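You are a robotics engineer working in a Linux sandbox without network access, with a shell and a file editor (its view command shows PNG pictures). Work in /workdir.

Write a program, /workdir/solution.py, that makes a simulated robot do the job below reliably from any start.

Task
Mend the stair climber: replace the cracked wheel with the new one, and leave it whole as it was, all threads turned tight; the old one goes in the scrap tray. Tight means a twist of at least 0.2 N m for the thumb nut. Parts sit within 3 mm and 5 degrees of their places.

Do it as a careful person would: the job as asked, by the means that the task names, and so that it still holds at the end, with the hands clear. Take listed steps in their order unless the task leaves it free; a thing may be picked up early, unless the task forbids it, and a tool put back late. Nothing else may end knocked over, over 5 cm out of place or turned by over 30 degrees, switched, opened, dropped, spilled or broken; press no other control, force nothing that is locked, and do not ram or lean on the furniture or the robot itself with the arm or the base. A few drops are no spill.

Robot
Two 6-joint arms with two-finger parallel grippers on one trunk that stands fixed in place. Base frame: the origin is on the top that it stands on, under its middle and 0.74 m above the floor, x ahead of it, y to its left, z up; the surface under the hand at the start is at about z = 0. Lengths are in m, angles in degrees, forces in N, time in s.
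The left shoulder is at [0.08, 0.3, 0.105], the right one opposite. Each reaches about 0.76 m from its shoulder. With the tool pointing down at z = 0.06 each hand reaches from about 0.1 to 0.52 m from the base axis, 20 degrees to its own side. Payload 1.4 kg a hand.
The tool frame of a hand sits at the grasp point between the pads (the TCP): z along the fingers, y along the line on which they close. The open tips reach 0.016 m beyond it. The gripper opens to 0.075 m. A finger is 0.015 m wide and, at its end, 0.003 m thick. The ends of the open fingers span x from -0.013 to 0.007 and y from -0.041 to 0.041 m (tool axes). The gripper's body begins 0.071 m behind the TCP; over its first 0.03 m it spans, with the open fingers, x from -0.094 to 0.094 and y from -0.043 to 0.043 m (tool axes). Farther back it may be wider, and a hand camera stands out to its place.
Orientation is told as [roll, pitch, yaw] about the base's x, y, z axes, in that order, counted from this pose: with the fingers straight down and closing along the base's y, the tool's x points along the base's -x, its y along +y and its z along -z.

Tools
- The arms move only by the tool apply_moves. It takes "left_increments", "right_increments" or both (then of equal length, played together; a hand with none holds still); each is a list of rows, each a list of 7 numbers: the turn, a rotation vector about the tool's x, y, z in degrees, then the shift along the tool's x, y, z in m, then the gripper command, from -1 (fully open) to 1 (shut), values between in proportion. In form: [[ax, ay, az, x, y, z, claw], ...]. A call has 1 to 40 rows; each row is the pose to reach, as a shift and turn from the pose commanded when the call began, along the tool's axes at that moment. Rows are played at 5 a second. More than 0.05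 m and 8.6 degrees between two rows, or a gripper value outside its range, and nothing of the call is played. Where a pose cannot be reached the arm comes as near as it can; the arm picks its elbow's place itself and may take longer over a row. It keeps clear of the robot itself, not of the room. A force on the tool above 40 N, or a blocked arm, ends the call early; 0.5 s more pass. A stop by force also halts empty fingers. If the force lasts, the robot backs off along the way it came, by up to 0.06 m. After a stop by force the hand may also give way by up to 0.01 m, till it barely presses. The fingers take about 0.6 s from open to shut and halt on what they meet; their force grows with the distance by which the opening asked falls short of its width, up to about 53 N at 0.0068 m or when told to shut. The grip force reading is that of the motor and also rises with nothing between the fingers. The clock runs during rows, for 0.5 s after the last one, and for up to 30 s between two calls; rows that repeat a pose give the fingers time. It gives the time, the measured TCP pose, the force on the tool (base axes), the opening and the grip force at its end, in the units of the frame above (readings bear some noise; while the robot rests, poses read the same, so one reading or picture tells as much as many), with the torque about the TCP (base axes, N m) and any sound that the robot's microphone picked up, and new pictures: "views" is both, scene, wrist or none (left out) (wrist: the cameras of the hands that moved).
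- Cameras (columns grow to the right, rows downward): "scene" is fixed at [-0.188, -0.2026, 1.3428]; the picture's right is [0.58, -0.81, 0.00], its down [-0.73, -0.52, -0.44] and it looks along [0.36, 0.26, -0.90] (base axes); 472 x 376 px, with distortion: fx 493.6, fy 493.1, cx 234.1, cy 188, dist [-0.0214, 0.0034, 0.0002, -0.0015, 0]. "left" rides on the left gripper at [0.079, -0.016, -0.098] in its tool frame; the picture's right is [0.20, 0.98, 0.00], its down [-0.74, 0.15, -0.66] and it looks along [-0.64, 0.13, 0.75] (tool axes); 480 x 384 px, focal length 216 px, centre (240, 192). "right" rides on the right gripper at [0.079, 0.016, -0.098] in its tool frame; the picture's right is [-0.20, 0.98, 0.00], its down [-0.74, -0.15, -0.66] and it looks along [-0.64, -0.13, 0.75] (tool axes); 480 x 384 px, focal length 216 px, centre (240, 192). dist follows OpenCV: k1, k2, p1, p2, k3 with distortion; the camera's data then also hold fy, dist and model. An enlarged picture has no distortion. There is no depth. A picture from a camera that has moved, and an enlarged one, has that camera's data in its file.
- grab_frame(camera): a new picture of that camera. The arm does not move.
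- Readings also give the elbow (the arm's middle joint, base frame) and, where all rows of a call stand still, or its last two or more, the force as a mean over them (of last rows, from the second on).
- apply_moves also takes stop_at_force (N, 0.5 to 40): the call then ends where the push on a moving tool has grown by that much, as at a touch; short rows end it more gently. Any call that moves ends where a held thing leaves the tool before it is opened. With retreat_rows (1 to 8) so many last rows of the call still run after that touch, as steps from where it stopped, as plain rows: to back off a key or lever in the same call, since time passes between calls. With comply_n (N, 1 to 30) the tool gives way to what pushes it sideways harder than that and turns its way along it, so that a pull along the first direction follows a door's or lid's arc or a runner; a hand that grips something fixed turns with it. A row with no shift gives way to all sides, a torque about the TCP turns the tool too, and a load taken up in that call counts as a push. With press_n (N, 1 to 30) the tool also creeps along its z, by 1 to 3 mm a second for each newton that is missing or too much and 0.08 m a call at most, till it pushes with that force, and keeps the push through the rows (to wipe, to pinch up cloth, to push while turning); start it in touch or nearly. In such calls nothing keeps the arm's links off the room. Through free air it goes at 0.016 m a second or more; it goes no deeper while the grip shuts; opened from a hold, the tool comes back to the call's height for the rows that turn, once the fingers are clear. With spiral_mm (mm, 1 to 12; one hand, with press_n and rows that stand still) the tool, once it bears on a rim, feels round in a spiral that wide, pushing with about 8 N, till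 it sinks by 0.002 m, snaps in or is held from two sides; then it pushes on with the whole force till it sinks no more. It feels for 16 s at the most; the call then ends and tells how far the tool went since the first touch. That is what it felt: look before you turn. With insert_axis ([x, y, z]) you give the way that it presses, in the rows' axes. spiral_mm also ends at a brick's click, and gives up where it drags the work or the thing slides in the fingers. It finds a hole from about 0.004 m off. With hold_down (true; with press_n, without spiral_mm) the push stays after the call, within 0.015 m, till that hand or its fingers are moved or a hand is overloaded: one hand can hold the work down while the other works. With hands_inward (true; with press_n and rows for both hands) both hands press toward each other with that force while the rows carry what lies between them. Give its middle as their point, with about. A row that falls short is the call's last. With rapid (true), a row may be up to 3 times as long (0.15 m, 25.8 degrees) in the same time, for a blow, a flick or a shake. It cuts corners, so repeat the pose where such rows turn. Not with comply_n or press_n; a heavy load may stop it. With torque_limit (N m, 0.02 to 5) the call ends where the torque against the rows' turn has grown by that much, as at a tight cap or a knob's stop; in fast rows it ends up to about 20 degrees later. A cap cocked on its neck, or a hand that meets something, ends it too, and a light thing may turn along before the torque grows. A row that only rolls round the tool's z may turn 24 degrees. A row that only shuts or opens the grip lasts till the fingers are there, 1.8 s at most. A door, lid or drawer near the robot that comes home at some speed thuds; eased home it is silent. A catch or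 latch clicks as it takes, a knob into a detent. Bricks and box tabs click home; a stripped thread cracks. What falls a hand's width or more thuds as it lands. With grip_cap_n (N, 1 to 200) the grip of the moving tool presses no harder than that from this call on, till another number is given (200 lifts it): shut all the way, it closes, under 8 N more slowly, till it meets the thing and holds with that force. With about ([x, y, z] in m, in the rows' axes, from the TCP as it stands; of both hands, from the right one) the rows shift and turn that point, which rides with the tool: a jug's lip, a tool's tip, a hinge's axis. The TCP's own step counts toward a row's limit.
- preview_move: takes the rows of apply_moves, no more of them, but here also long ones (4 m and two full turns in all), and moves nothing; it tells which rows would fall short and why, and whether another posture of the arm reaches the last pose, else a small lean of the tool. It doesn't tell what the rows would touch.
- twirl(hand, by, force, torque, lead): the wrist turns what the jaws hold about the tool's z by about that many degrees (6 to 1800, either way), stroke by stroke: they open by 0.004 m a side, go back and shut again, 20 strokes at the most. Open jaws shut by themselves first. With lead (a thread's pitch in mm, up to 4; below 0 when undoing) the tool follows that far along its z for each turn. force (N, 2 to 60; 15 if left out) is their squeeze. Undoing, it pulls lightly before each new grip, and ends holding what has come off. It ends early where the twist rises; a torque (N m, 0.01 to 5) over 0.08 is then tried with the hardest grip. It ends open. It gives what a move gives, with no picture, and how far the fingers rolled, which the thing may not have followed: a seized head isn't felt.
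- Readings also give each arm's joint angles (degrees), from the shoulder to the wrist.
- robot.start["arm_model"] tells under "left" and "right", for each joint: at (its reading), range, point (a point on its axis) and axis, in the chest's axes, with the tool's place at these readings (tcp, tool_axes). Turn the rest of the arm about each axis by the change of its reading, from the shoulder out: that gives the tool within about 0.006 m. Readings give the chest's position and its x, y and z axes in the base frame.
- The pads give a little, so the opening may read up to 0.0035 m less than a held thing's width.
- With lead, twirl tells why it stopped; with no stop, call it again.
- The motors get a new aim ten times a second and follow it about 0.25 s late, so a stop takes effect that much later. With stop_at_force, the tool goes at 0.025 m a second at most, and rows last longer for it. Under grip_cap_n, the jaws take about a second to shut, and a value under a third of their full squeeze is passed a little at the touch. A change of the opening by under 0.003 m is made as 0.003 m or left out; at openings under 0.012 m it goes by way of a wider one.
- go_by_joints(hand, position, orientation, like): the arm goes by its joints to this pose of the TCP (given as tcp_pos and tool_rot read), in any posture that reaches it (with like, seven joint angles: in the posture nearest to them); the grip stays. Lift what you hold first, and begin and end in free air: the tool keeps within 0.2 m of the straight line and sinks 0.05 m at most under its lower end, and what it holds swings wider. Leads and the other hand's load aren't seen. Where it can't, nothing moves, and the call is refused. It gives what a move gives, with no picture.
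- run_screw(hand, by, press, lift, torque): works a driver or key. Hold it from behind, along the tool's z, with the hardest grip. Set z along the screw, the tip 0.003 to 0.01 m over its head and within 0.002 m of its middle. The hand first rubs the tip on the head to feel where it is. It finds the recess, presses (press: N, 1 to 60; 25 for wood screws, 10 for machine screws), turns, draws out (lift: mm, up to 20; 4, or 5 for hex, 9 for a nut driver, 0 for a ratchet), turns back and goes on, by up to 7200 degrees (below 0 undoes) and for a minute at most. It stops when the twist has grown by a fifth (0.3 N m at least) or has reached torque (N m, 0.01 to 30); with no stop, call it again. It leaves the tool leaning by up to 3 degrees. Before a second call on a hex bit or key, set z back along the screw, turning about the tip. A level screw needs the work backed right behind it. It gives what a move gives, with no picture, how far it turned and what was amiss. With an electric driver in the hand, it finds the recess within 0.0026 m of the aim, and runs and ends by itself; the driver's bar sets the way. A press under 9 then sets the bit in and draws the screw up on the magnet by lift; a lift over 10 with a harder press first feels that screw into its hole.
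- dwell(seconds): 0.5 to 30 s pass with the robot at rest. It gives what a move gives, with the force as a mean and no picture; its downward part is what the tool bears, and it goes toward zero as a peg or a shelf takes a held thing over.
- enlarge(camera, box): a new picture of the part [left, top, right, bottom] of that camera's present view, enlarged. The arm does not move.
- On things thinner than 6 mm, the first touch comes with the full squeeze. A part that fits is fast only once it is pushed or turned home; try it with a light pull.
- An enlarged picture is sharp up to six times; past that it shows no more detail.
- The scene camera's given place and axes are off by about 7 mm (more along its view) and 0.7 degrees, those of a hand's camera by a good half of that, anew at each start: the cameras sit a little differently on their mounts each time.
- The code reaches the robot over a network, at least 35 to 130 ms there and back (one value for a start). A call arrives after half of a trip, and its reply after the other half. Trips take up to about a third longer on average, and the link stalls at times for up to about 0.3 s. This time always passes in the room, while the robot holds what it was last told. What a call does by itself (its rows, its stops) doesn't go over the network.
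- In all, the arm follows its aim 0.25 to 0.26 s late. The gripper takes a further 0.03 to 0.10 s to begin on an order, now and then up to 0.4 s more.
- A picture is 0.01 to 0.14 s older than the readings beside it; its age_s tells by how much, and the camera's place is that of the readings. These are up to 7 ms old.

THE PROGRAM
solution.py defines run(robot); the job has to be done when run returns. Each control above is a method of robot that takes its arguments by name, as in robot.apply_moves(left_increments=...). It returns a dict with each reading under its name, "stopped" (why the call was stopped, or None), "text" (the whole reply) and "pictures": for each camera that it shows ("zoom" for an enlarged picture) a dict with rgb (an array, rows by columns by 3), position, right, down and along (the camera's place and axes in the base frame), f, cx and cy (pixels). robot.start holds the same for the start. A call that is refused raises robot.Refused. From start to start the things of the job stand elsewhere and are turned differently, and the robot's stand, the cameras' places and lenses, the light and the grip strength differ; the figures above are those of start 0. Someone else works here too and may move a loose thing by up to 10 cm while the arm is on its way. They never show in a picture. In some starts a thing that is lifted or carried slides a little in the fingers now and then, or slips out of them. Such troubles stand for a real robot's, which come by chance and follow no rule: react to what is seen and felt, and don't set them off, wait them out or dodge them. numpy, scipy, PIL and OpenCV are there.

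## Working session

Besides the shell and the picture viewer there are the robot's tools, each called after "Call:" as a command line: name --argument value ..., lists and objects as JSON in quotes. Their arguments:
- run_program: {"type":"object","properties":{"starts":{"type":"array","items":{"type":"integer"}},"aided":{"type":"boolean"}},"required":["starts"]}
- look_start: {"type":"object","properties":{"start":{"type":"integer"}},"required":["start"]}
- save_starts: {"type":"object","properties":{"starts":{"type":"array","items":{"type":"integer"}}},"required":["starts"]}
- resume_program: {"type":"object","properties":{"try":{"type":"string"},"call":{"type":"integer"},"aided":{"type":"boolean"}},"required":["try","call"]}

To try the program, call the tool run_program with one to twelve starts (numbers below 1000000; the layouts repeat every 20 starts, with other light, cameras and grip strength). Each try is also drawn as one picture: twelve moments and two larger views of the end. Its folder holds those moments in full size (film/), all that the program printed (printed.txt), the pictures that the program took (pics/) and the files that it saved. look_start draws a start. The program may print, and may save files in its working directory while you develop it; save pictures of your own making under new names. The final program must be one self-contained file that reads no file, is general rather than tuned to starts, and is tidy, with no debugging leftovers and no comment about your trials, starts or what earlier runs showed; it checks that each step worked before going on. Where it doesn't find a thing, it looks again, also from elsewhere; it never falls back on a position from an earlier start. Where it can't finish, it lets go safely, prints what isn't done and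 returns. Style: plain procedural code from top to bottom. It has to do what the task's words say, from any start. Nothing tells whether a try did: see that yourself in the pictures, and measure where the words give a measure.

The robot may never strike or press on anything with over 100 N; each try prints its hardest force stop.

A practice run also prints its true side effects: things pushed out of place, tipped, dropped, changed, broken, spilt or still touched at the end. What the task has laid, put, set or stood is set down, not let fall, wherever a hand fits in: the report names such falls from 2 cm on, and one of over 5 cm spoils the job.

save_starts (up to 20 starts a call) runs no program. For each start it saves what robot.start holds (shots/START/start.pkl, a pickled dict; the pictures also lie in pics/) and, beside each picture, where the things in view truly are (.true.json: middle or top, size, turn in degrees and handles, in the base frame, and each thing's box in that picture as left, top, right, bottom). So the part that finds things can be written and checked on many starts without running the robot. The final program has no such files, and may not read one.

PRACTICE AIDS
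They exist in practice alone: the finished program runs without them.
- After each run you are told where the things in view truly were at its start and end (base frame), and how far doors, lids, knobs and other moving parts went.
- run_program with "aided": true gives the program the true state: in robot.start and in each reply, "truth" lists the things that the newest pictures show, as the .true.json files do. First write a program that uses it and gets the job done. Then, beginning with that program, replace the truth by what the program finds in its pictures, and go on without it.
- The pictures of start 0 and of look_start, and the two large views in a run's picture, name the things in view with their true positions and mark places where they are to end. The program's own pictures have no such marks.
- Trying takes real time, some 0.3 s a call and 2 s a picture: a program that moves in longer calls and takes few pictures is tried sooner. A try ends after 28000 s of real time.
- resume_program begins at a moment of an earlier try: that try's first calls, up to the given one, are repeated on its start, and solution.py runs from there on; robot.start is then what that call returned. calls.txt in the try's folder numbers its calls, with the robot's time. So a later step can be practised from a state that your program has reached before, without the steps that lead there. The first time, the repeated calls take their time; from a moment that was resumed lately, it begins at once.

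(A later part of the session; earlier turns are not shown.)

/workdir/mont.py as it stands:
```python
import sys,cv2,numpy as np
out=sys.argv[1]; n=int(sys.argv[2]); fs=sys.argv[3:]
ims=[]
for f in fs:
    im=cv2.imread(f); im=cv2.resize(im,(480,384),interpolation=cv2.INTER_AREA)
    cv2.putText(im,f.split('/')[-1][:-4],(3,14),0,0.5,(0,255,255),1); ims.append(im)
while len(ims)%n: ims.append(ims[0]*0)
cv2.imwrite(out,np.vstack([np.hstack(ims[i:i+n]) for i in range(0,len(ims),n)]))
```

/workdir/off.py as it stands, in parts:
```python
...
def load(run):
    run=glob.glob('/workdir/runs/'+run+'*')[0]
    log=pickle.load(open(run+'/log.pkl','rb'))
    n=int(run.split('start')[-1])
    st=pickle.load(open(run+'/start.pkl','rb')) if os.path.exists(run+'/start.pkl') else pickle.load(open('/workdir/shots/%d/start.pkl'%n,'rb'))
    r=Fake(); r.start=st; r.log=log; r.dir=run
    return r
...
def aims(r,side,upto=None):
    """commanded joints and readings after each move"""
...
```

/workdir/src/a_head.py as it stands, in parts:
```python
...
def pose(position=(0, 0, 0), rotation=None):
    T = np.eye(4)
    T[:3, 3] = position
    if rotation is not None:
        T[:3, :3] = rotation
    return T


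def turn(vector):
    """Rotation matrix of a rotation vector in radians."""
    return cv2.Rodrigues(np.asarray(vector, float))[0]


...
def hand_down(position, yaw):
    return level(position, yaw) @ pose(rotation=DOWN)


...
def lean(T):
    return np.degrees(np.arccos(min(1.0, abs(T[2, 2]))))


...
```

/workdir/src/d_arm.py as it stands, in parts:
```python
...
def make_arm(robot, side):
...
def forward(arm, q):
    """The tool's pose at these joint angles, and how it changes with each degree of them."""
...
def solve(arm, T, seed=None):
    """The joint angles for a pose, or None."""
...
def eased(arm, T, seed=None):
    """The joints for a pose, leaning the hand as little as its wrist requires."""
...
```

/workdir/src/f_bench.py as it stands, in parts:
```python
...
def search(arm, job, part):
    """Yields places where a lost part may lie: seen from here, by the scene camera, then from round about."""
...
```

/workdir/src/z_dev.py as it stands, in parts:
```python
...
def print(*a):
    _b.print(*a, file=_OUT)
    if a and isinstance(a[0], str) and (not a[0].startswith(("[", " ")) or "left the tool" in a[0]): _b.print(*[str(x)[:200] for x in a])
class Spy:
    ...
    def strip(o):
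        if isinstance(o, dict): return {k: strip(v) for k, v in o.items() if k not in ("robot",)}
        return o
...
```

```bash
cd /workdir && for s in 100 101 102 103 106 107 111 112 113 115 116 118; do echo -n "$s: "; grep "see_grasp\|>> take\|>> undo" runs/022_start$s/log.txt | python3 -c "
import sys,re,numpy as np
prev=None;out=[]
for l in sys.stdin:
    if '>>' in l: prev=None; name=l.split('>>')[1].strip(); continue
    m=re.search(r'g \[(.*?)\] tilt \[(.*?)\]',l); g=np.array((m[1]+' '+m[2]).split(),float)
    if prev is not None and (abs(g-prev)[:3].max()>1 or abs(g-prev)[3:].max()>1.5): out.append('%s %s %s'%(l.split()[0],name,(g-prev).round(1)))
    prev=g
print(out)"; done; grep -h "sound\|heard" runs/022_start*/log.txt | head; python3 - <<'E'
import pickle,glob,collections
c=collections.Counter()
for f in glob.glob('/workdir/runs/02[02]_*/log.pkl'):
    for n,k,rep in pickle.load(open(f,'rb')):
        for key in rep: c[key]+=1
print([k for k in c.items() if not k[0].startswith(('left_','right_'))])
E
```

```text
100: []
101: ['[100 undo nut [-0.5 -0.   1.2  0.8  0. ]', '[345 take nut [ 0.2  0.   1.6  0.2 -0.1]']
102: []
103: []
106: []
107: ['[160 take plate [ 0.3 -0.2  2.9  0.6 -0. ]']
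111: []
112: []
113: ['[94 undo nut [-0.2  0.   2.4 -0.4  0. ]']
115: []
116: []
118: []
[('stopped', 7352), ('text', 7352), ('time_s', 4534), ("right joints allow a turn about the tool's z of", 3636), ('chest position', 4534), ('chest axes', 4534), ('truth', 7352), ('2.14 times; it has an f, cx and cy of its own', 3), ('1.56 times; it has an f, cx and cy of its own', 21), ('0.98 times; it has an f, cx and cy of its own', 1), ('1.00 times; it has an f, cx and cy of its own', 72), ('1.54 times; it has an f, cx and cy of its own', 28), ('1.49 times; it has an f, cx and cy of its own', 41), ('1.41 times; it has an f, cx and cy of its own', 30), ('1.42 times; it has an f, cx and cy of its own', 34), ('1.43 times; it has an f, cx and cy of its own', 32), ('1.44 times; it has an f, cx and cy of its own', 33), ('1.45 times; it has an f, cx and cy of its own', 23), ('5.52 times; it has an f, cx and cy of its own', 188), ('every row is in reach', 61), ('1.87 times; it has an f, cx and cy of its own', 5), ('5.57 times; it has an f, cx and cy of its own', 284), ('3.59 times; it has an f, cx and cy of its own', 4), ('1.78 times; it has an f, cx and cy of its own', 7), ('1.77 times; it has an f, cx and cy of its own', 5), ('1.68 times; it has an f, cx and cy of its own', 23), ('1.71 times; it has an f, cx and cy of its own', 33), ('1.70 times; it has an f, cx and cy of its own', 31), ('1.72 times; it has an f, cx and cy of its own', 19), ('1.96 times; it has an f, cx and cy of its own', 5), ('5.49 times; it has an f, cx and cy of its own', 67), ('3.48 times; it has an f, cx and cy of its own', 8), ('1.16 times; it has an f, cx and cy of its own', 22), ('1.10 times; it has an f, cx and cy of its own', 21), ('1.12 times; it has an f, cx and cy of its own', 23), ('1.13 times; it has an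 f, cx and cy of its own', 38), ('1.11 times; it has an f, cx and cy of its own', 27), ('1.86 times; it has an f, cx and cy of its own', 7), ('3.45 times; it has an f, cx and cy of its own', 2), ('1.61 times; it has an f, cx and cy of its own', 46), ('1.57 times; it has an f, cx and cy of its own', 16), ('1.36 times; it has an f, cx and cy of its own', 16), ('1.52 times; it has an f, cx and cy of its own', 51), ('1.28 times; it has an f, cx and cy of its own', 7), ('1.22 times; it has an f, cx and cy of its own', 16), ('1.67 times; it has an f, cx and cy of its own', 23), ('2.51 times; it has an f, cx and cy of its own', 7), ('1.18 times; it has an f, cx and cy of its own', 16), ('2.54 times; it has an f, cx and cy of its own', 8), ('1.98 times; it has an f, cx and cy of its own', 9), ('right hand would fall short', 6), ('2.10 times; it has an f, cx and cy of its own', 4), ('2.05 times; it has an f, cx and cy of its own', 6), ('2.53 times; it has an f, cx and cy of its own', 8), ('1.83 times; it has an f, cx and cy of its own', 6), ('1.53 times; it has an f, cx and cy of its own', 31), ('1.51 times; it has an f, cx and cy of its own', 30), ('1.38 times; it has an f, cx and cy of its own', 42), ('3.88 times; it has an f, cx and cy of its own', 4), ('3.76 times; it has an f, cx and cy of its own', 8), ('3.56 times; it has an f, cx and cy of its own', 14), ('1.62 times; it has an f, cx and cy of its own', 28), ('1.63 times; it has an f, cx and cy of its own', 19), ('1.64 times; it has an f, cx and cy of its own', 16), ('1.59 times; it has an f, cx and cy of its own', 21), ('stopped in row 23 (right hand)', 6), ('3.69 times; it has an f, cx and cy of its own', 8), ('3.52 times; it has an f, cx and cy of its own', 7), ('1.17 times; it has an f, cx and cy of its own', 21), ('1.15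 times; it has an f, cx and cy of its own', 27), ('1.14 times; it has an f, cx and cy of its own', 21), ('3.73 times; it has an f, cx and cy of its own', 6), ('3.72 times; it has an f, cx and cy of its own', 17), ('3.58 times; it has an f, cx and cy of its own', 9), ('3.66 times; it has an f, cx and cy of its own', 9), ('1.40 times; it has an f, cx and cy of its own', 42), ('1.39 times; it has an f, cx and cy of its own', 28), ('stopped in row 19 (right hand)', 6), ('2.16 times; it has an f, cx and cy of its own', 5), ('0.99 times; it has an f, cx and cy of its own', 18), ('1.37 times; it has an f, cx and cy of its own', 14), ('1.97 times; it has an f, cx and cy of its own', 6), ('3.62 times; it has an f, cx and cy of its own', 4), ('1.81 times; it has an f, cx and cy of its own', 8), ('1.75 times; it has an f, cx and cy of its own', 24), ('1.74 times; it has an f, cx and cy of its own', 14), ('1.01 times; it has an f, cx and cy of its own', 17), ('1.02 times; it has an f, cx and cy of its own', 11), ('1.03 times; it has an f, cx and cy of its own', 13), ('1.04 times; it has an f, cx and cy of its own', 11), ('1.99 times; it has an f, cx and cy of its own', 7), ('1.55 times; it has an f, cx and cy of its own', 37), ('1.33 times; it has an f, cx and cy of its own', 13), ('1.25 times; it has an f, cx and cy of its own', 5), ('2.63 times; it has an f, cx and cy of its own', 1), ('1.24 times; it has an f, cx and cy of its own', 4), ('2.65 times; it has an f, cx and cy of its own', 5), ('2.08 times; it has an f, cx and cy of its own', 4), ('2.20 times; it has an f, cx and cy of its own', 1), ('2.19 times; it has an f, cx and cy of its own', 3), ('2.03 times; it has an f, cx and cy of its own', 3), ('2.59 times; it has an f, cx and cy of its own', 2), ('1.79 times; it has an f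, cx and cy of its own', 11), ('2.64 times; it has an f, cx and cy of its own', 1), ('1.46 times; it has an f, cx and cy of its own', 19), ('1.50 times; it has an f, cx and cy of its own', 50), ('3.92 times; it has an f, cx and cy of its own', 3), ('3.61 times; it has an f, cx and cy of its own', 8), ('stopped in row 29 (right hand)', 1), ('3.78 times; it has an f, cx and cy of its own', 6), ('2.76 times; it has an f, cx and cy of its own', 3), ('right hand out of reach, approached as far as the arm can', 57), ('2.15 times; it has an f, cx and cy of its own', 4), ('2.12 times; it has an f, cx and cy of its own', 4), ('3.80 times; it has an f, cx and cy of its own', 7), ('1.88 times; it has an f, cx and cy of its own', 3), ('2.02 times; it has an f, cx and cy of its own', 3), ('3.84 times; it has an f, cx and cy of its own', 11), ('3.75 times; it has an f, cx and cy of its own', 6), ('1.32 times; it has an f, cx and cy of its own', 6), ('1.58 times; it has an f, cx and cy of its own', 12), ('2.68 times; it has an f, cx and cy of its own', 1), ('2.70 times; it has an f, cx and cy of its own', 2), ('2.11 times; it has an f, cx and cy of its own', 7), ('2.31 times; it has an f, cx and cy of its own', 4), ('2.24 times; it has an f, cx and cy of its own', 2), ('2.74 times; it has an f, cx and cy of its own', 1), ('1.89 times; it has an f, cx and cy of its own', 5), ('1.85 times; it has an f, cx and cy of its own', 3), ('4.10 times; it has an f, cx and cy of its own', 1), ('4.00 times; it has an f, cx and cy of its own', 6), ('1.69 times; it has an f, cx and cy of its own', 20), ('1.66 times; it has an f, cx and cy of its own', 37), ('1.08 times; it has an f, cx and cy of its own', 12), ('4.31 times; it has an f, cx and cy of its own', 1), ('4.03 times; it has an f, cx and cy of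 its own', 3), ('1.21 times; it has an f, cx and cy of its own', 9), ('1.19 times; it has an f, cx and cy of its own', 18), ('1.20 times; it has an f, cx and cy of its own', 11), ('stopped in row 20 (right hand)', 5), ('2.18 times; it has an f, cx and cy of its own', 5), ('2.69 times; it has an f, cx and cy of its own', 1), ("left joints allow a turn about the tool's z of", 898), ('2.13 times; it has an f, cx and cy of its own', 12), ('1.65 times; it has an f, cx and cy of its own', 8), ('1.90 times; it has an f, cx and cy of its own', 6), ('5.45 times; it has an f, cx and cy of its own', 7), ('3.33 times; it has an f, cx and cy of its own', 1), ('1.07 times; it has an f, cx and cy of its own', 18), ('1.09 times; it has an f, cx and cy of its own', 21), ('3.46 times; it has an f, cx and cy of its own', 1), ('1.48 times; it has an f, cx and cy of its own', 35), ('3.40 times; it has an f, cx and cy of its own', 1), ('1.26 times; it has an f, cx and cy of its own', 7), ('1.06 times; it has an f, cx and cy of its own', 21), ('2.49 times; it has an f, cx and cy of its own', 5), ('1.34 times; it has an f, cx and cy of its own', 17), ('1.35 times; it has an f, cx and cy of its own', 18), ('1.73 times; it has an f, cx and cy of its own', 16), ('3.49 times; it has an f, cx and cy of its own', 5), ('1.94 times; it has an f, cx and cy of its own', 8), ('3.43 times; it has an f, cx and cy of its own', 4), ('1.30 times; it has an f, cx and cy of its own', 11), ('1.23 times; it has an f, cx and cy of its own', 6), ('2.42 times; it has an f, cx and cy of its own', 2), ('2.06 times; it has an f, cx and cy of its own', 5), ('2.46 times; it has an f, cx and cy of its own', 5), ('2.47 times; it has an f, cx and cy of its own', 6), ('1.47 times; it has an f, cx and cy of its own', 15), ('3.37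 times; it has an f, cx and cy of its own', 2), ('5.41 times; it has an f, cx and cy of its own', 2), ('1.60 times; it has an f, cx and cy of its own', 14), ('5.39 times; it has an f, cx and cy of its own', 4), ('3.36 times; it has an f, cx and cy of its own', 2), ('stopped in row 21 (right hand)', 9), ('1.05 times; it has an f, cx and cy of its own', 20), ('1.29 times; it has an f, cx and cy of its own', 5), ('2.50 times; it has an f, cx and cy of its own', 2), ('2.00 times; it has an f, cx and cy of its own', 9), ('2.57 times; it has an f, cx and cy of its own', 2), ('2.56 times; it has an f, cx and cy of its own', 2), ('stopped in row 22 (left hand)', 1), ('stopped in row 20 (left hand)', 1), ('stopped in row 21 (left hand)', 1), ('3.81 times; it has an f, cx and cy of its own', 3), ('1.80 times; it has an f, cx and cy of its own', 10), ('1.82 times; it has an f, cx and cy of its own', 4), ('2.62 times; it has an f, cx and cy of its own', 1), ('2.09 times; it has an f, cx and cy of its own', 1), ('2.25 times; it has an f, cx and cy of its own', 3), ('2.67 times; it has an f, cx and cy of its own', 5), ('1.84 times; it has an f, cx and cy of its own', 5), ('4.13 times; it has an f, cx and cy of its own', 1), ('3.64 times; it has an f, cx and cy of its own', 3), ('1.31 times; it has an f, cx and cy of its own', 7), ('2.61 times; it has an f, cx and cy of its own', 2), ('2.04 times; it has an f, cx and cy of its own', 5), ('2.07 times; it has an f, cx and cy of its own', 2), ('2.22 times; it has an f, cx and cy of its own', 1), ('1.92 times; it has an f, cx and cy of its own', 2), ('3.53 times; it has an f, cx and cy of its own', 3), ('stops so far', 37), ('stopped in row 6 (right hand)', 2), ('1.76 times; it has an f, cx and cy of its own', 5), ('1.95 times; it has an f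, cx and cy of its own', 4), ('2.48 times; it has an f, cx and cy of its own', 1), ('stopped in row 30 (right hand)', 2), ('3.96 times; it has an f, cx and cy of its own', 2), ('2.58 times; it has an f, cx and cy of its own', 2), ('1.93 times; it has an f, cx and cy of its own', 4), ('3.50 times; it has an f, cx and cy of its own', 4), ('1.27 times; it has an f, cx and cy of its own', 3), ('2.45 times; it has an f, cx and cy of its own', 2), ('stopped in row 24 (left hand)', 1), ('2.55 times; it has an f, cx and cy of its own', 3), ('2.17 times; it has an f, cx and cy of its own', 1), ('stopped in row 13 (right hand)', 1), ('3.87 times; it has an f, cx and cy of its own', 3), ('stopped in row 31 (right hand)', 1), ('4.14 times; it has an f, cx and cy of its own', 1), ('4.25 times; it has an f, cx and cy of its own', 1), ('4.04 times; it has an f, cx and cy of its own', 1), ('3.93 times; it has an f, cx and cy of its own', 1), ('2.23 times; it has an f, cx and cy of its own', 1), ('2.26 times; it has an f, cx and cy of its own', 1), ('2.34 times; it has an f, cx and cy of its own', 2), ('2.33 times; it has an f, cx and cy of its own', 3), ('2.43 times; it has an f, cx and cy of its own', 1), ('2.27 times; it has an f, cx and cy of its own', 2), ('stopped in row 30 (left hand)', 1), ('stopped in row 31 (left hand)', 1), ('stopped in row 37 (left hand)', 1)]
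```

```bash
cd /workdir && cat > t.py <<'E'
from off import *
r=load('022_start100')
arm=make_arm(r,'left')
for n,a,q,rep in aims(r,'left'):
    if 186<n<203: print(n, 'aim',a,'q',q, len(r.log[n-1][1]['left_increments']), rep['left_tcp_pos'], [l for l in rep['text'].split('\n') if 'reach' in l])
n,st=pickle.load(open(glob.glob(r.dir+'/ck_200.pkl')[0],'rb')); job,arm=st['job'],st['arm']; print(arm['offset'],arm['aim'],arm['q'])
T=hand_down((0.31,-0.133,0.11),30)
for z in (0.11,0.09,0.07,0.05):
    T=hand_down((0.31,-0.133,z),30); q=eased(arm,T); print(z,q,lean(forward(arm,q+arm['offset'])[0]), forward(arm,q+arm['offset'])[0][:3,3]*1000)
E
python3 t.py
```

```text
187 aim [ 32.11   9.53 106.82  59.11  91.19   1.14] q [ 31.92   8.69 106.21  59.69  90.76   0.71] 1 [0.3038, 0.1503, 0.0742] []
188 aim [32.24  8.54 92.4  74.34 91.24  1.1 ] q [31.92  8.21 93.46 73.52 90.75  0.61] 18 [0.3037, 0.1504, 0.1327] []
190 aim [54.81 54.77 26.55 87.7  91.06 85.75] q [54.48 53.54 29.05 75.58 90.59 85.  ] 23 [0.3473, -0.1748, 0.1284] []
192 aim [55.26 47.06 40.06 77.41 89.58 86.2 ] q [55.   48.86 39.8  78.17 90.45 85.78] 7 [0.32, -0.1453, 0.1097] []
195 aim [55.61 59.6  25.21 86.38 91.31 86.54] q [55.3  58.18 27.67 74.64 90.96 85.83] 8 [0.3461, -0.1851, 0.0939] []
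196 aim [54.8  56.64 35.59 79.22 90.13 86.54] q [55.01 57.07 34.18 77.33 89.68 86.4 ] 16 [0.3287, -0.1619, 0.0676] []
197 aim [55.07 56.76 33.43 77.97 90.14 86.47] q [55.11 56.07 33.31 76.5  89.82 86.43] 3 [0.3321, -0.1676, 0.0818] []
198 aim [55.07 56.76 33.43 77.97 90.14 86.47] q [55.05 56.17 32.52 76.58 89.77 86.39] 1 [0.3335, -0.169, 0.0849] []
200 aim [55.05 52.46 33.82 76.33 90.57 86.41] q [55.16 53.33 32.83 76.5  90.02 86.38] 6 [0.3332, -0.169, 0.1091] []
202 aim [ 72.16  -2.38 119.98  57.35  91.89   1.26] q [ 71.87  -3.16 119.31  57.96  91.22   1.16] 22 [0.1349, 0.0799, 0.0713] []
[-0.16  1.93 -1.35  5.24 -0.72 -0.37] [54.96 52.68 34.75 75.61 90.09 86.34] [55.16 53.33 32.83 76.5  90.02 86.38]
0.11 [54.85 47.45 39.63 78.13 89.88 85.12] 9.000000186776063 [ 309.06 -131.37  109.85]
0.09 [54.95 51.71 36.06 80.43 90.17 85.18] 6.000000645896802 [ 309.37 -131.91   89.93]
0.07 [55.05 56.96 30.55 83.68 90.45 85.26] 3.0000000937032394 [ 309.69 -132.46   69.98]
0.05 [55.05 54.32 40.22 76.65 90.45 85.26] 3.0000004454614486 [ 309.69 -132.46   49.98]
```

```bash
cd /workdir && cat > t.py <<'E'
from off import *
r=load('022_start100')
arm=make_arm(r,'left')
A={n:(a,q,rep) for n,a,q,rep in aims(r,'left')}
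for n,p in ((190,188),(195,192)):
    print(A[n][2]['left_joint angles'], A[n][2]['left_tool_rot'], A[n][2]['left_force'], A[n][2]['left_moment'],A[n][2]['time_s'], A[p][2]['time_s'])
    T0=forward(arm,A[p][0])[0]; q=A[p][0]
    for row in r.log[n-1][1]['left_increments'][-9:]:
        row=np.array(row); T=T0@pose(row[3:6],turn(np.radians(row[:3]))); q2=solve(arm,T,q); q=q if q2 is None else q2
        print('  ',T[:3,3]*1000,round(lean(T),1),q2)
for j3 in (5,10,15,20,25,30,40):
    q=np.array([55,55,j3,80,90,0.]); print(j3,np.linalg.svd(forward(arm,q)[1])[1][-1]*1e3)
E
python3 t.py
```

```text
[54.5, 53.5, 0.0, 29.0, 75.7, 90.6, 85.0] [-21.7, -2.4, 31.1] [-3.8, 6.4, -5.2] [-0.59, -0.39, -0.02] 388.8 383.2
   [ 315.68 -104.5   150.95] 12.0 [52.49 44.03 38.11 85.9  89.63 75.16]
   [ 319.68 -127.47  153.18] 15.2 [53.59 45.93 35.05 83.76 89.5  80.4 ]
   [ 316.92 -141.33  161.58] 18.5 [54.65 43.46 38.65 79.43 89.29 85.61]
   [ 320.69 -140.53  143.15] 14.3 [54.72 51.06 27.82 86.85 90.75 85.68]
   [ 320.87 -140.79  142.98] 15.5 [54.73 47.62 34.56 82.34 90.78 85.67]
   [ 320.45 -139.96  134.05] 15.5 [54.73 45.95 39.69 78.88 90.78 84.56]
   [ 321.43 -141.38  116.66] 11.0 [54.81 54.77 26.55 87.7  91.06 85.75]
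   [ 321.43 -141.38  116.66] 11.0 [54.81 54.77 26.55 87.7  91.06 85.75]
   [ 321.43 -141.38  116.66] 11.0 [54.81 54.77 26.55 87.7  91.06 85.75]
[55.3, 58.0, 0.0, 28.0, 74.4, 91.0, 85.8] [-19.4, -2.3, 31.1] [-4.1, 7.5, -5.0] [-0.57, -0.39, -0.01] 393.4 391.0
   [ 315.63 -147.66  113.81] 12.8 [55.5  49.8  37.1  80.25 90.33 86.44]
   [ 316.39 -150.32  113.64] 12.2 [55.53 53.04 31.01 83.76 90.1  86.47]
   [ 322.86 -148.35  113.61] 12.4 [54.72 54.02 29.21 84.36 89.78 85.36]
   [ 320.76 -151.83   95.68] 11.3 [55.53 54.44 32.31 82.03 91.06 86.47]
   [ 320.35 -151.21  101.09] 13.1 [55.54 50.91 37.92 78.15 91.07 85.36]
   [ 320.97 -152.08   82.  ] 8.9 [55.61 59.6  25.21 86.38 91.31 86.54]
   [ 320.97 -152.08   82.  ] 8.9 [55.61 59.6  25.21 86.38 91.31 86.54]
   [ 320.97 -152.08   82.  ] 8.9 [55.61 59.6  25.21 86.38 91.31 86.54]
5 0.27277912631000184
10 0.11679202078782373
15 0.039301150462601846
20 0.19525051999695894
25 0.35080766610806974
30 0.5057253309468038
40 0.8126571985682264
```

```bash
cd /workdir && cat > t.py <<'E'
from off import *
r=load('022_start100')
arm=make_arm(r,'left')
for n,a,q,rep in aims(r,'left'):
    if 186<n<203:
        J=np.degrees(forward(arm,q)[1]); w=np.r_[rep['left_force'],rep['left_moment']]
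        print(n,'aim-q',a-q,'tau',J.T@w, rep['text'].split('\n')[-4][:80])
E
python3 t.py
```

```text
187 aim-q [ 0.19  0.83  0.61 -0.58  0.43  0.43] tau [-0.25 -0.95 -1.18 -0.22  0.12 -0.11] right_elbow: [0.193, -0.2991, 0.3429]
188 aim-q [ 0.32  0.33 -1.06  0.82  0.5   0.49] tau [-0.23  0.44  1.16  0.66  0.11 -0.08] right_elbow: [0.193, -0.2991, 0.3429]
190 aim-q [ 0.33  1.22 -2.5  12.12  0.47  0.75] tau [-0.01  1.9   1.96  1.41  0.16 -0.39] right_elbow: [0.193, -0.2991, 0.3429]
192 aim-q [ 0.27 -1.8   0.26 -0.75 -0.87  0.42] tau [-0.52 -0.17 -1.29 -1.63  0.14  0.29] right_elbow: [0.193, -0.2991, 0.3429]
195 aim-q [ 0.31  1.43 -2.46 11.74  0.35  0.71] tau [-0.15  2.12  2.18  1.64  0.22 -0.42] right_elbow: [0.193, -0.2991, 0.3429]
196 aim-q [-0.21 -0.43  1.4   1.89  0.45  0.14] tau [ 0.   -2.36 -2.51 -1.91 -0.2   0.31] right_elbow: [0.193, -0.2991, 0.3429]
197 aim-q [-0.03  0.69  0.13  1.47  0.32  0.04] tau [ 0.74  1.25  1.69  1.51 -0.13 -0.3 ] right_elbow: [0.193, -0.2991, 0.3429]
198 aim-q [0.02 0.58 0.91 1.39 0.37 0.09] tau [ 0.17  1.32  1.69  1.47  0.06 -0.28] right_elbow: [0.193, -0.2991, 0.3429]
200 aim-q [-0.1  -0.87  0.99 -0.17  0.55  0.03] tau [-0.18 -0.11 -0.26 -0.3   0.04 -0.01] right_elbow: [0.193, -0.2991, 0.3429]
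202 aim-q [ 0.29  0.78  0.67 -0.61  0.68  0.1 ] tau [-0.44 -0.31 -0.43 -0.04  0.3  -0.14] right_elbow: [0.193, -0.2991, 0.3429]
```

```bash
cd /workdir && grep -B32 -A3 "tighten nut False" runs/022_start111/log.txt | grep -v " fit \|align" | cut -c1-215; echo; grep -n ">> \(take\|park\|put_on\|scrap\|start_thread\)" runs/022_start118/log.txt | cut -c1-60 | tr '\n' ';'
```

```text
[387 t1107]   nut_height nut 1.58 | tcp [304.6  -94.54  93.69] yaw 156.1 lean 0.4 w 42.6 F [1.2, 3.1, 0.3] Mz -0.04 
[388 t1114]   swing   | tcp [297.55 -94.8   91.82] yaw -73.2 lean 0.9 w 24.6 F [-1.1, -0.3, 1.1] Mz 0.06 TRUE [('thumb nut', (0.308, -0.093, 0.08), -106.0, 0)]
[389 t1119]   swing   | tcp [304.49 -94.13  92.9 ] yaw 156.3 lean 0.2 w 42.6 F [1.6, 2.8, 1.3] Mz -0.04 
[391 t1121]   nut_height nut 1.05 | tcp [304.4  -93.91  93.1 ] yaw 156.2 lean 0.1 w 42.6 F [1.6, 2.8, 1.3] Mz -0.04 
[392 t1133]   swing   | tcp [297.39 -94.79  91.62] yaw -73.6 lean 0.6 w 24.1 F [-0.4, 0.3, -0.2] Mz 0.08 TRUE [('thumb nut', (0.308, -0.093, 0.079), 24.0, 0)]
[393 t1138]   swing   | tcp [303.89 -93.91  92.81] yaw 156.2 lean 0.1 w 42.3 F [1.9, 2.7, 2.1] Mz -0.03 TRUE [('thumb nut', (0.308, -0.093, 0.079), 25.0, 0)]
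[395 t1141]   nut_height nut 0.34 | tcp [304.07 -94.12  92.39] yaw 156.3 lean 0.0 w 42.3 F [1.9, 2.7, 2.1] Mz -0.03 
[397 t1173]   swing   | tcp [297.65 -94.78  90.74] yaw -74.2 lean 1.3 w 24.6 F [-0.4, 0.9, 0.2] Mz 0.06 TRUE [('thumb nut', (0.308, -0.093, 0.079), 154.0, 0)]
[398 t1177]   swing   | tcp [303.77 -94.33  92.47] yaw 156.2 lean 0.1 w 42.6 F [1.3, 3.1, 2.0] Mz -0.05 
[400 t1179]   nut_height nut -0.31 | tcp [303.73 -94.48  92.49] yaw 156.3 lean 0.1 w 42.6 F [1.3, 3.1, 2.0] Mz -0.05 
   [401 apply_moves] right joints allow a turn about the tool's z of: [130.0, -110.0] | stopped in row 21 (right hand): the torque grew by the amount asked; the commanded pose is now the measured one
[401 t1192]   swing  stopped in row 21 (right hand): the torque grew by the amount asked; the commanded pose is now the measured one | tcp [304.11 -97.37  93.63] yaw 45.7 lean 0.6 w 24.9 F [0.8, -0.9, 0.1] Mz -0.14 
[402 t1197]   swing   | tcp [305.01 -98.71  93.51] yaw 42.3 lean 0.4 w 24.9 F [3.4, 4.5, 3.0] Mz 0.42 TRUE [('thumb nut', (0.308, -0.093, 0.078), 40.0, 0)]
[403 t1200]   swing   | tcp [304.93 -98.96  93.4 ] yaw 39.0 lean 0.1 w 24.6 F [3.0, 4.2, 2.6] Mz 0.51 TRUE [('thumb nut', (0.308, -0.093, 0.078), 37.0, 0)]
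[404 t1204]   swing   | tcp [304.37 -98.93  93.42] yaw 36.1 lean 0.1 w 24.6 F [2.5, 2.7, 1.7] Mz 0.53 TRUE [('thumb nut', (0.308, -0.093, 0.078), 34.0, 0)]
[404 t1204]   wring  True | tcp [304.37 -98.93  93.42] yaw 36.1 lean 0.1 w 24.6 F [2.5, 2.7, 1.7] Mz 0.53 
[408 t1211]   nut_height nut 0.8 | tcp [305.3  -94.13  92.73] yaw 36.8 lean 0.1 w 42.6 F [0.7, -0.5, -1.3] Mz -0.01 
[409 t1213]   tighten nut False | tcp [304.44 -96.13 114.65] yaw 38.0 lean 0.5 w 42.6 F [-2.3, -2.5, -1.4] Mz 0.0 
[409 t1213] CHECKPOINT 409 call 409
[409 t1213] >> undo nut
[410 t1218]   travel   | tcp [304.38 -95.54 110.08] yaw -73.5 lean 0.7 w 42.6 F [-0.2, 0.2, 1.5] Mz 0.04 

59:[44 t181] >> park ;123:[90 t357] >> park ;187:[135 t505] >> park ;199:[144 t528] >> take plate;215:[154 t549] >> park ;228:[164 t567] >> take cracked wheel;244:[174 t589] >> scrap ;257:[183 t610] >> take new wheel;273:[195 t627] >> put_on ;297:[212 t667] >> take plate;311:[223 t680] >> put_on ;336:[242 t722] >> take nut;349:[251 t737] >> start_thread ;457:[334 t991] >> take nut;470:[344 t1010] >> start_thread ;574:[422 t1274] >> take nut;587:[432 t1291] >> start_thread ;680:[499 t1480] >> take cracked wheel;693:[508 t1493] >> scrap ;
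```

```bash
cd /workdir && sed -n 244,256p runs/022_start118/log.txt | cut -c1-215; sed -n 257,272p runs/022_start118/log.txt | grep -v " fit " | cut -c1-215; grep -A12 ">> scrap" runs/022_start1{01,06,11,12,16}/log.txt | grep " fit " | cut -c1-120; python3 mont.py tmp/m.png 3 runs/022_start118/fit_176*.jpg runs/022_start118/fit_182*.jpg runs/022_start101/fit_17[5-9]*.jpg runs/022_start100/fit_193*.jpg
```

```text
[174 t589] >> scrap 
[175 t597]   travel   | tcp [ 342.9  -482.82  107.59] yaw -32.2 lean 0.8 w 22.9 F [3.7, -2.1, 0.3] Mz 0.0 TRUE [('cracked wheel', (0.339, -0.481, 0.077), -146.0, 1)]
[176 t598]       fit 0.69 [  0.61   6.86 -14.1 ] [-0.04  0.21 -2.31]
[176 t598]   see scrap tray True | tcp [ 342.9  -482.82  107.59] yaw -32.2 lean 0.8 w 22.9 F [3.7, -2.1, 0.3] Mz 0.0 
[176 t598] >> set_down 
[177 t599]       fit 0.85 [-0.06  0.02  0.03] [ 0.04  0.03 -0.  ]
[177 t599]   see_grasp  True g [-0.73 -0.22 49.45] tilt [-0.38  0.07] | tcp [ 342.9  -482.82  107.59] yaw -32.2 lean 0.8 w 22.9 F [3.7, -2.1, 0.3] Mz 0.0 
[178 t602]   travel   | tcp [ 341.97 -474.36   53.86] yaw -32.7 lean 0.1 w 22.9 F [0.5, -0.1, 1.6] Mz -0.02 TRUE [('cracked wheel', (0.338, -0.472, 0.024), -147.0, 0)]
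[179 t605]   lower  18.51 | tcp [ 342.09 -473.76   52.89] yaw -32.7 lean 0.6 w 22.9 F [1.7, -3.5, 14.5] Mz 0.06 TRUE [('cracked wheel', (0.338, -0.472, 0.024), -147.0, 1), ('scrap tray', (0.33, -0.475, 0.017), -90.0
[181 t608]   let_go   | tcp [ 341.88 -473.16   53.98] yaw -32.7 lean 0.6 w 40.8 F [-0.7, 2.2, -0.4] Mz -0.02 
[182 t608]       fit 0.84 [-0.35 -0.2   0.2 ] [0.25 0.37 0.  ]
[182 t608]   see cracked wheel True | tcp [ 341.88 -473.16   53.98] yaw -32.7 lean 0.6 w 40.8 F [-0.7, 2.2, -0.4] Mz -0.02 
[183 t610] CHECKPOINT 183 call 183
[183 t610] >> take new wheel
   [184 preview_move] right hand would fall short: row 12 (row 12: the arm would meet the robot's body; short by 0.04 m and 0.0 degrees; no clear posture reaches the last pose from here; it does with the tool turned
   [185 preview_move] right hand would fall short: row 17 (row 17: the arm would meet the robot's body; short by 0.032 m and 0.0 degrees; no clear posture reaches the last pose from here; it does with the tool turne
   [186 preview_move] every row is in reach
[187 t615]   travel   | tcp [ 152.67 -213.28   67.9 ] yaw 13.5 lean 0.3 w 40.8 F [1.1, -0.8, 1.4] Mz 0.02 
[188 t616]   see new wheel True | tcp [ 152.67 -213.28   67.9 ] yaw 13.5 lean 0.3 w 40.8 F [1.1, -0.8, 1.4] Mz 0.02 
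[189 t618]   settle   | tcp [ 150.42 -208.72   60.64] yaw 13.4 lean 0.1 w 40.8 F [1.2, -1.1, 1.1] Mz 0.06 
[190 t619]   see new wheel True | tcp [ 150.42 -208.72   60.64] yaw 13.4 lean 0.1 w 40.8 F [1.2, -1.1, 1.1] Mz 0.06 
[192 t622]   see new wheel True | tcp [ 148.8  -209.44   47.4 ] yaw 13.6 lean 0.5 w 40.8 F [0.5, -0.5, 2.2] Mz 0.01 
[192 t622]   straddle new wheel True | tcp [ 148.8  -209.44   47.4 ] yaw 13.6 lean 0.5 w 40.8 F [0.5, -0.5, 2.2] Mz 0.01 
[193 t623]   close_on new wheel True | tcp [ 148.9  -209.04   47.41] yaw 13.7 lean 0.4 w 22.6 F [1.1, 0.4, 6.0] Mz 0.01 
[195 t627]   see_grasp  True g [-1.51 -0.3  48.94] tilt [-0.2   0.26] | tcp [ 148.53 -209.29   59.02] yaw 13.8 lean 0.3 w 22.6 F [0.6, -0.9, -2.8] Mz -0.04 TRUE [('wheel', (0.147, -0.207, 0.031), -96.0, 1)]
runs/022_start101/log.txt-[185 t619]       fit 1.00 [-8.35  6.05 -1.24] [-0.42  0.51  2.16]
runs/022_start101/log.txt-[187 t622]       fit 1.00 [0.18 0.34 0.59] [-0.42  0.41 -0.14]
runs/022_start101/log.txt-[188 t623]       fit 0.83 [-0.11  0.02  0.11] [-0.01  0.07 -0.  ]
runs/022_start106/log.txt-[179 t626]       fit 1.00 [-6.25  0.9  -1.61] [-0.95  0.28 -1.99]
runs/022_start106/log.txt-[180 t626]       fit 0.89 [-0.06  0.02  0.1 ] [ 0.02  0.01 -0.  ]
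runs/022_start106/log.txt-[185 t637]       fit 0.85 [-0.07 -0.7   0.11] [ 0.13  0.36 -0.  ]
runs/022_start111/log.txt-[179 t591]       fit 1.00 [-4.05 -6.22 -0.66] [-0.97  0.76  4.37]
runs/022_start111/log.txt-[180 t591]       fit 0.83 [-0.06  0.06  0.1 ] [ 0.08  0.01 -0.  ]
runs/022_start111/log.txt-[185 t598]       fit 0.83 [-0.29 -0.12  0.08] [-0.14  0.68  0.  ]
runs/022_start112/log.txt-[175 t623]       fit 1.00 [-3.68 -1.64  0.59] [-0.68  0.36 -0.98]
runs/022_start112/log.txt-[176 t624]       fit 0.81 [-0.17  0.02  0.09] [-0.07  0.21 -0.  ]
runs/022_start112/log.txt-[181 t635]       fit 0.84 [-0.08  0.34  0.12] [-0.32  0.72 -0.  ]
runs/022_start116/log.txt-[197 t617]       fit 1.00 [-7.81 -5.21  0.87] [-1.05  0.27 -0.  ]
runs/022_start116/log.txt-[199 t620]       fit 1.00 [-1.43  0.85  0.2 ] [-0.87  0.35 -0.18]
runs/022_start116/log.txt-[200 t621]       fit 0.87 [-0.04 -0.    0.03] [-0.01  0.05  0.  ]
```

View /workdir/tmp/m.png

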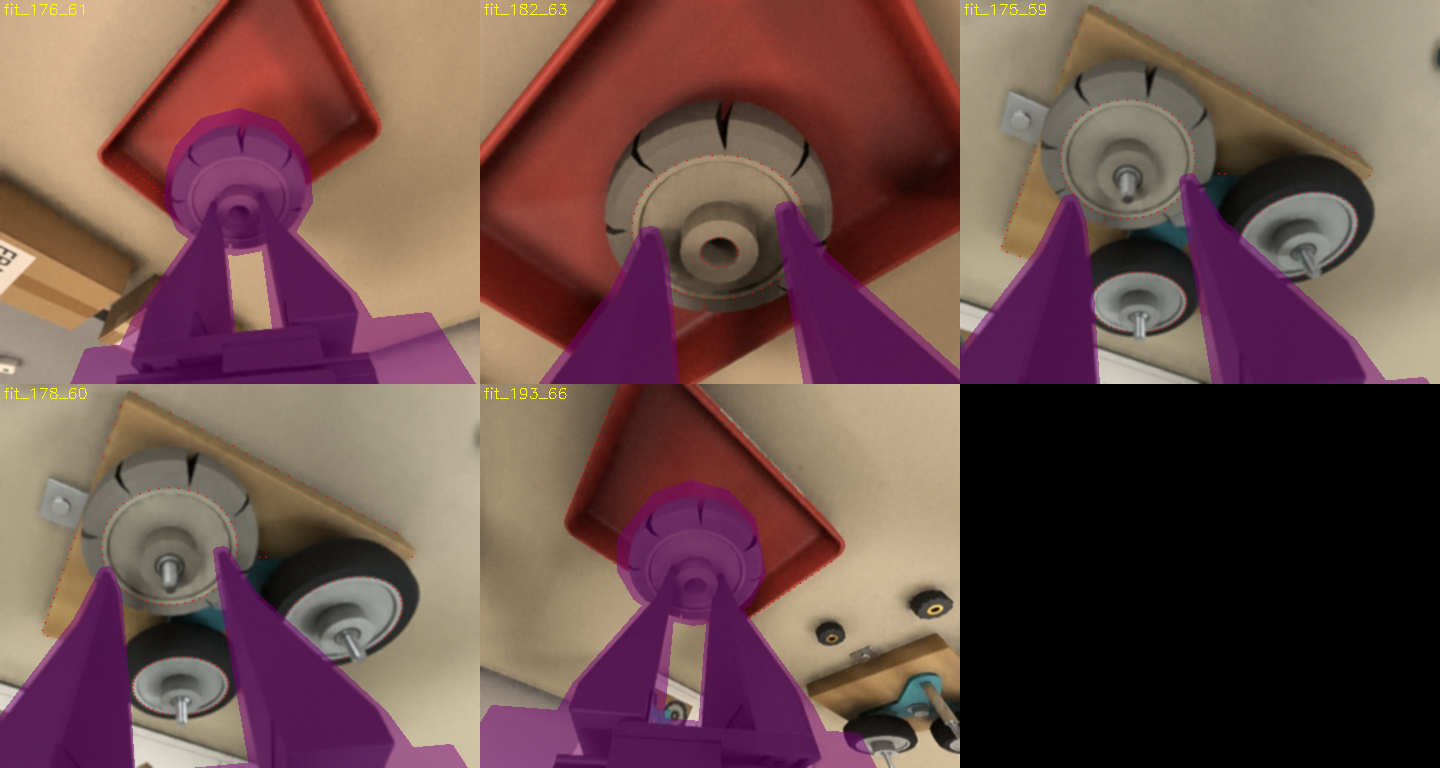

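```bash
cd /workdir && python3 mont.py tmp/m.png 3 runs/020_start11/fit_300*.jpg runs/020_start11/fit_302*.jpg runs/020_start11/fit_304*.jpg; ls runs/022_start112/ck_*
```

```text
runs/022_start112/ck_143.pkl
runs/022_start112/ck_163.pkl
runs/022_start112/ck_182.pkl
runs/022_start112/ck_207.pkl
runs/022_start112/ck_234.pkl
runs/022_start112/ck_303.pkl
runs/022_start112/ck_378.pkl
runs/022_start112/ck_52.pkl
runs/022_start112/ck_98.pkl
```

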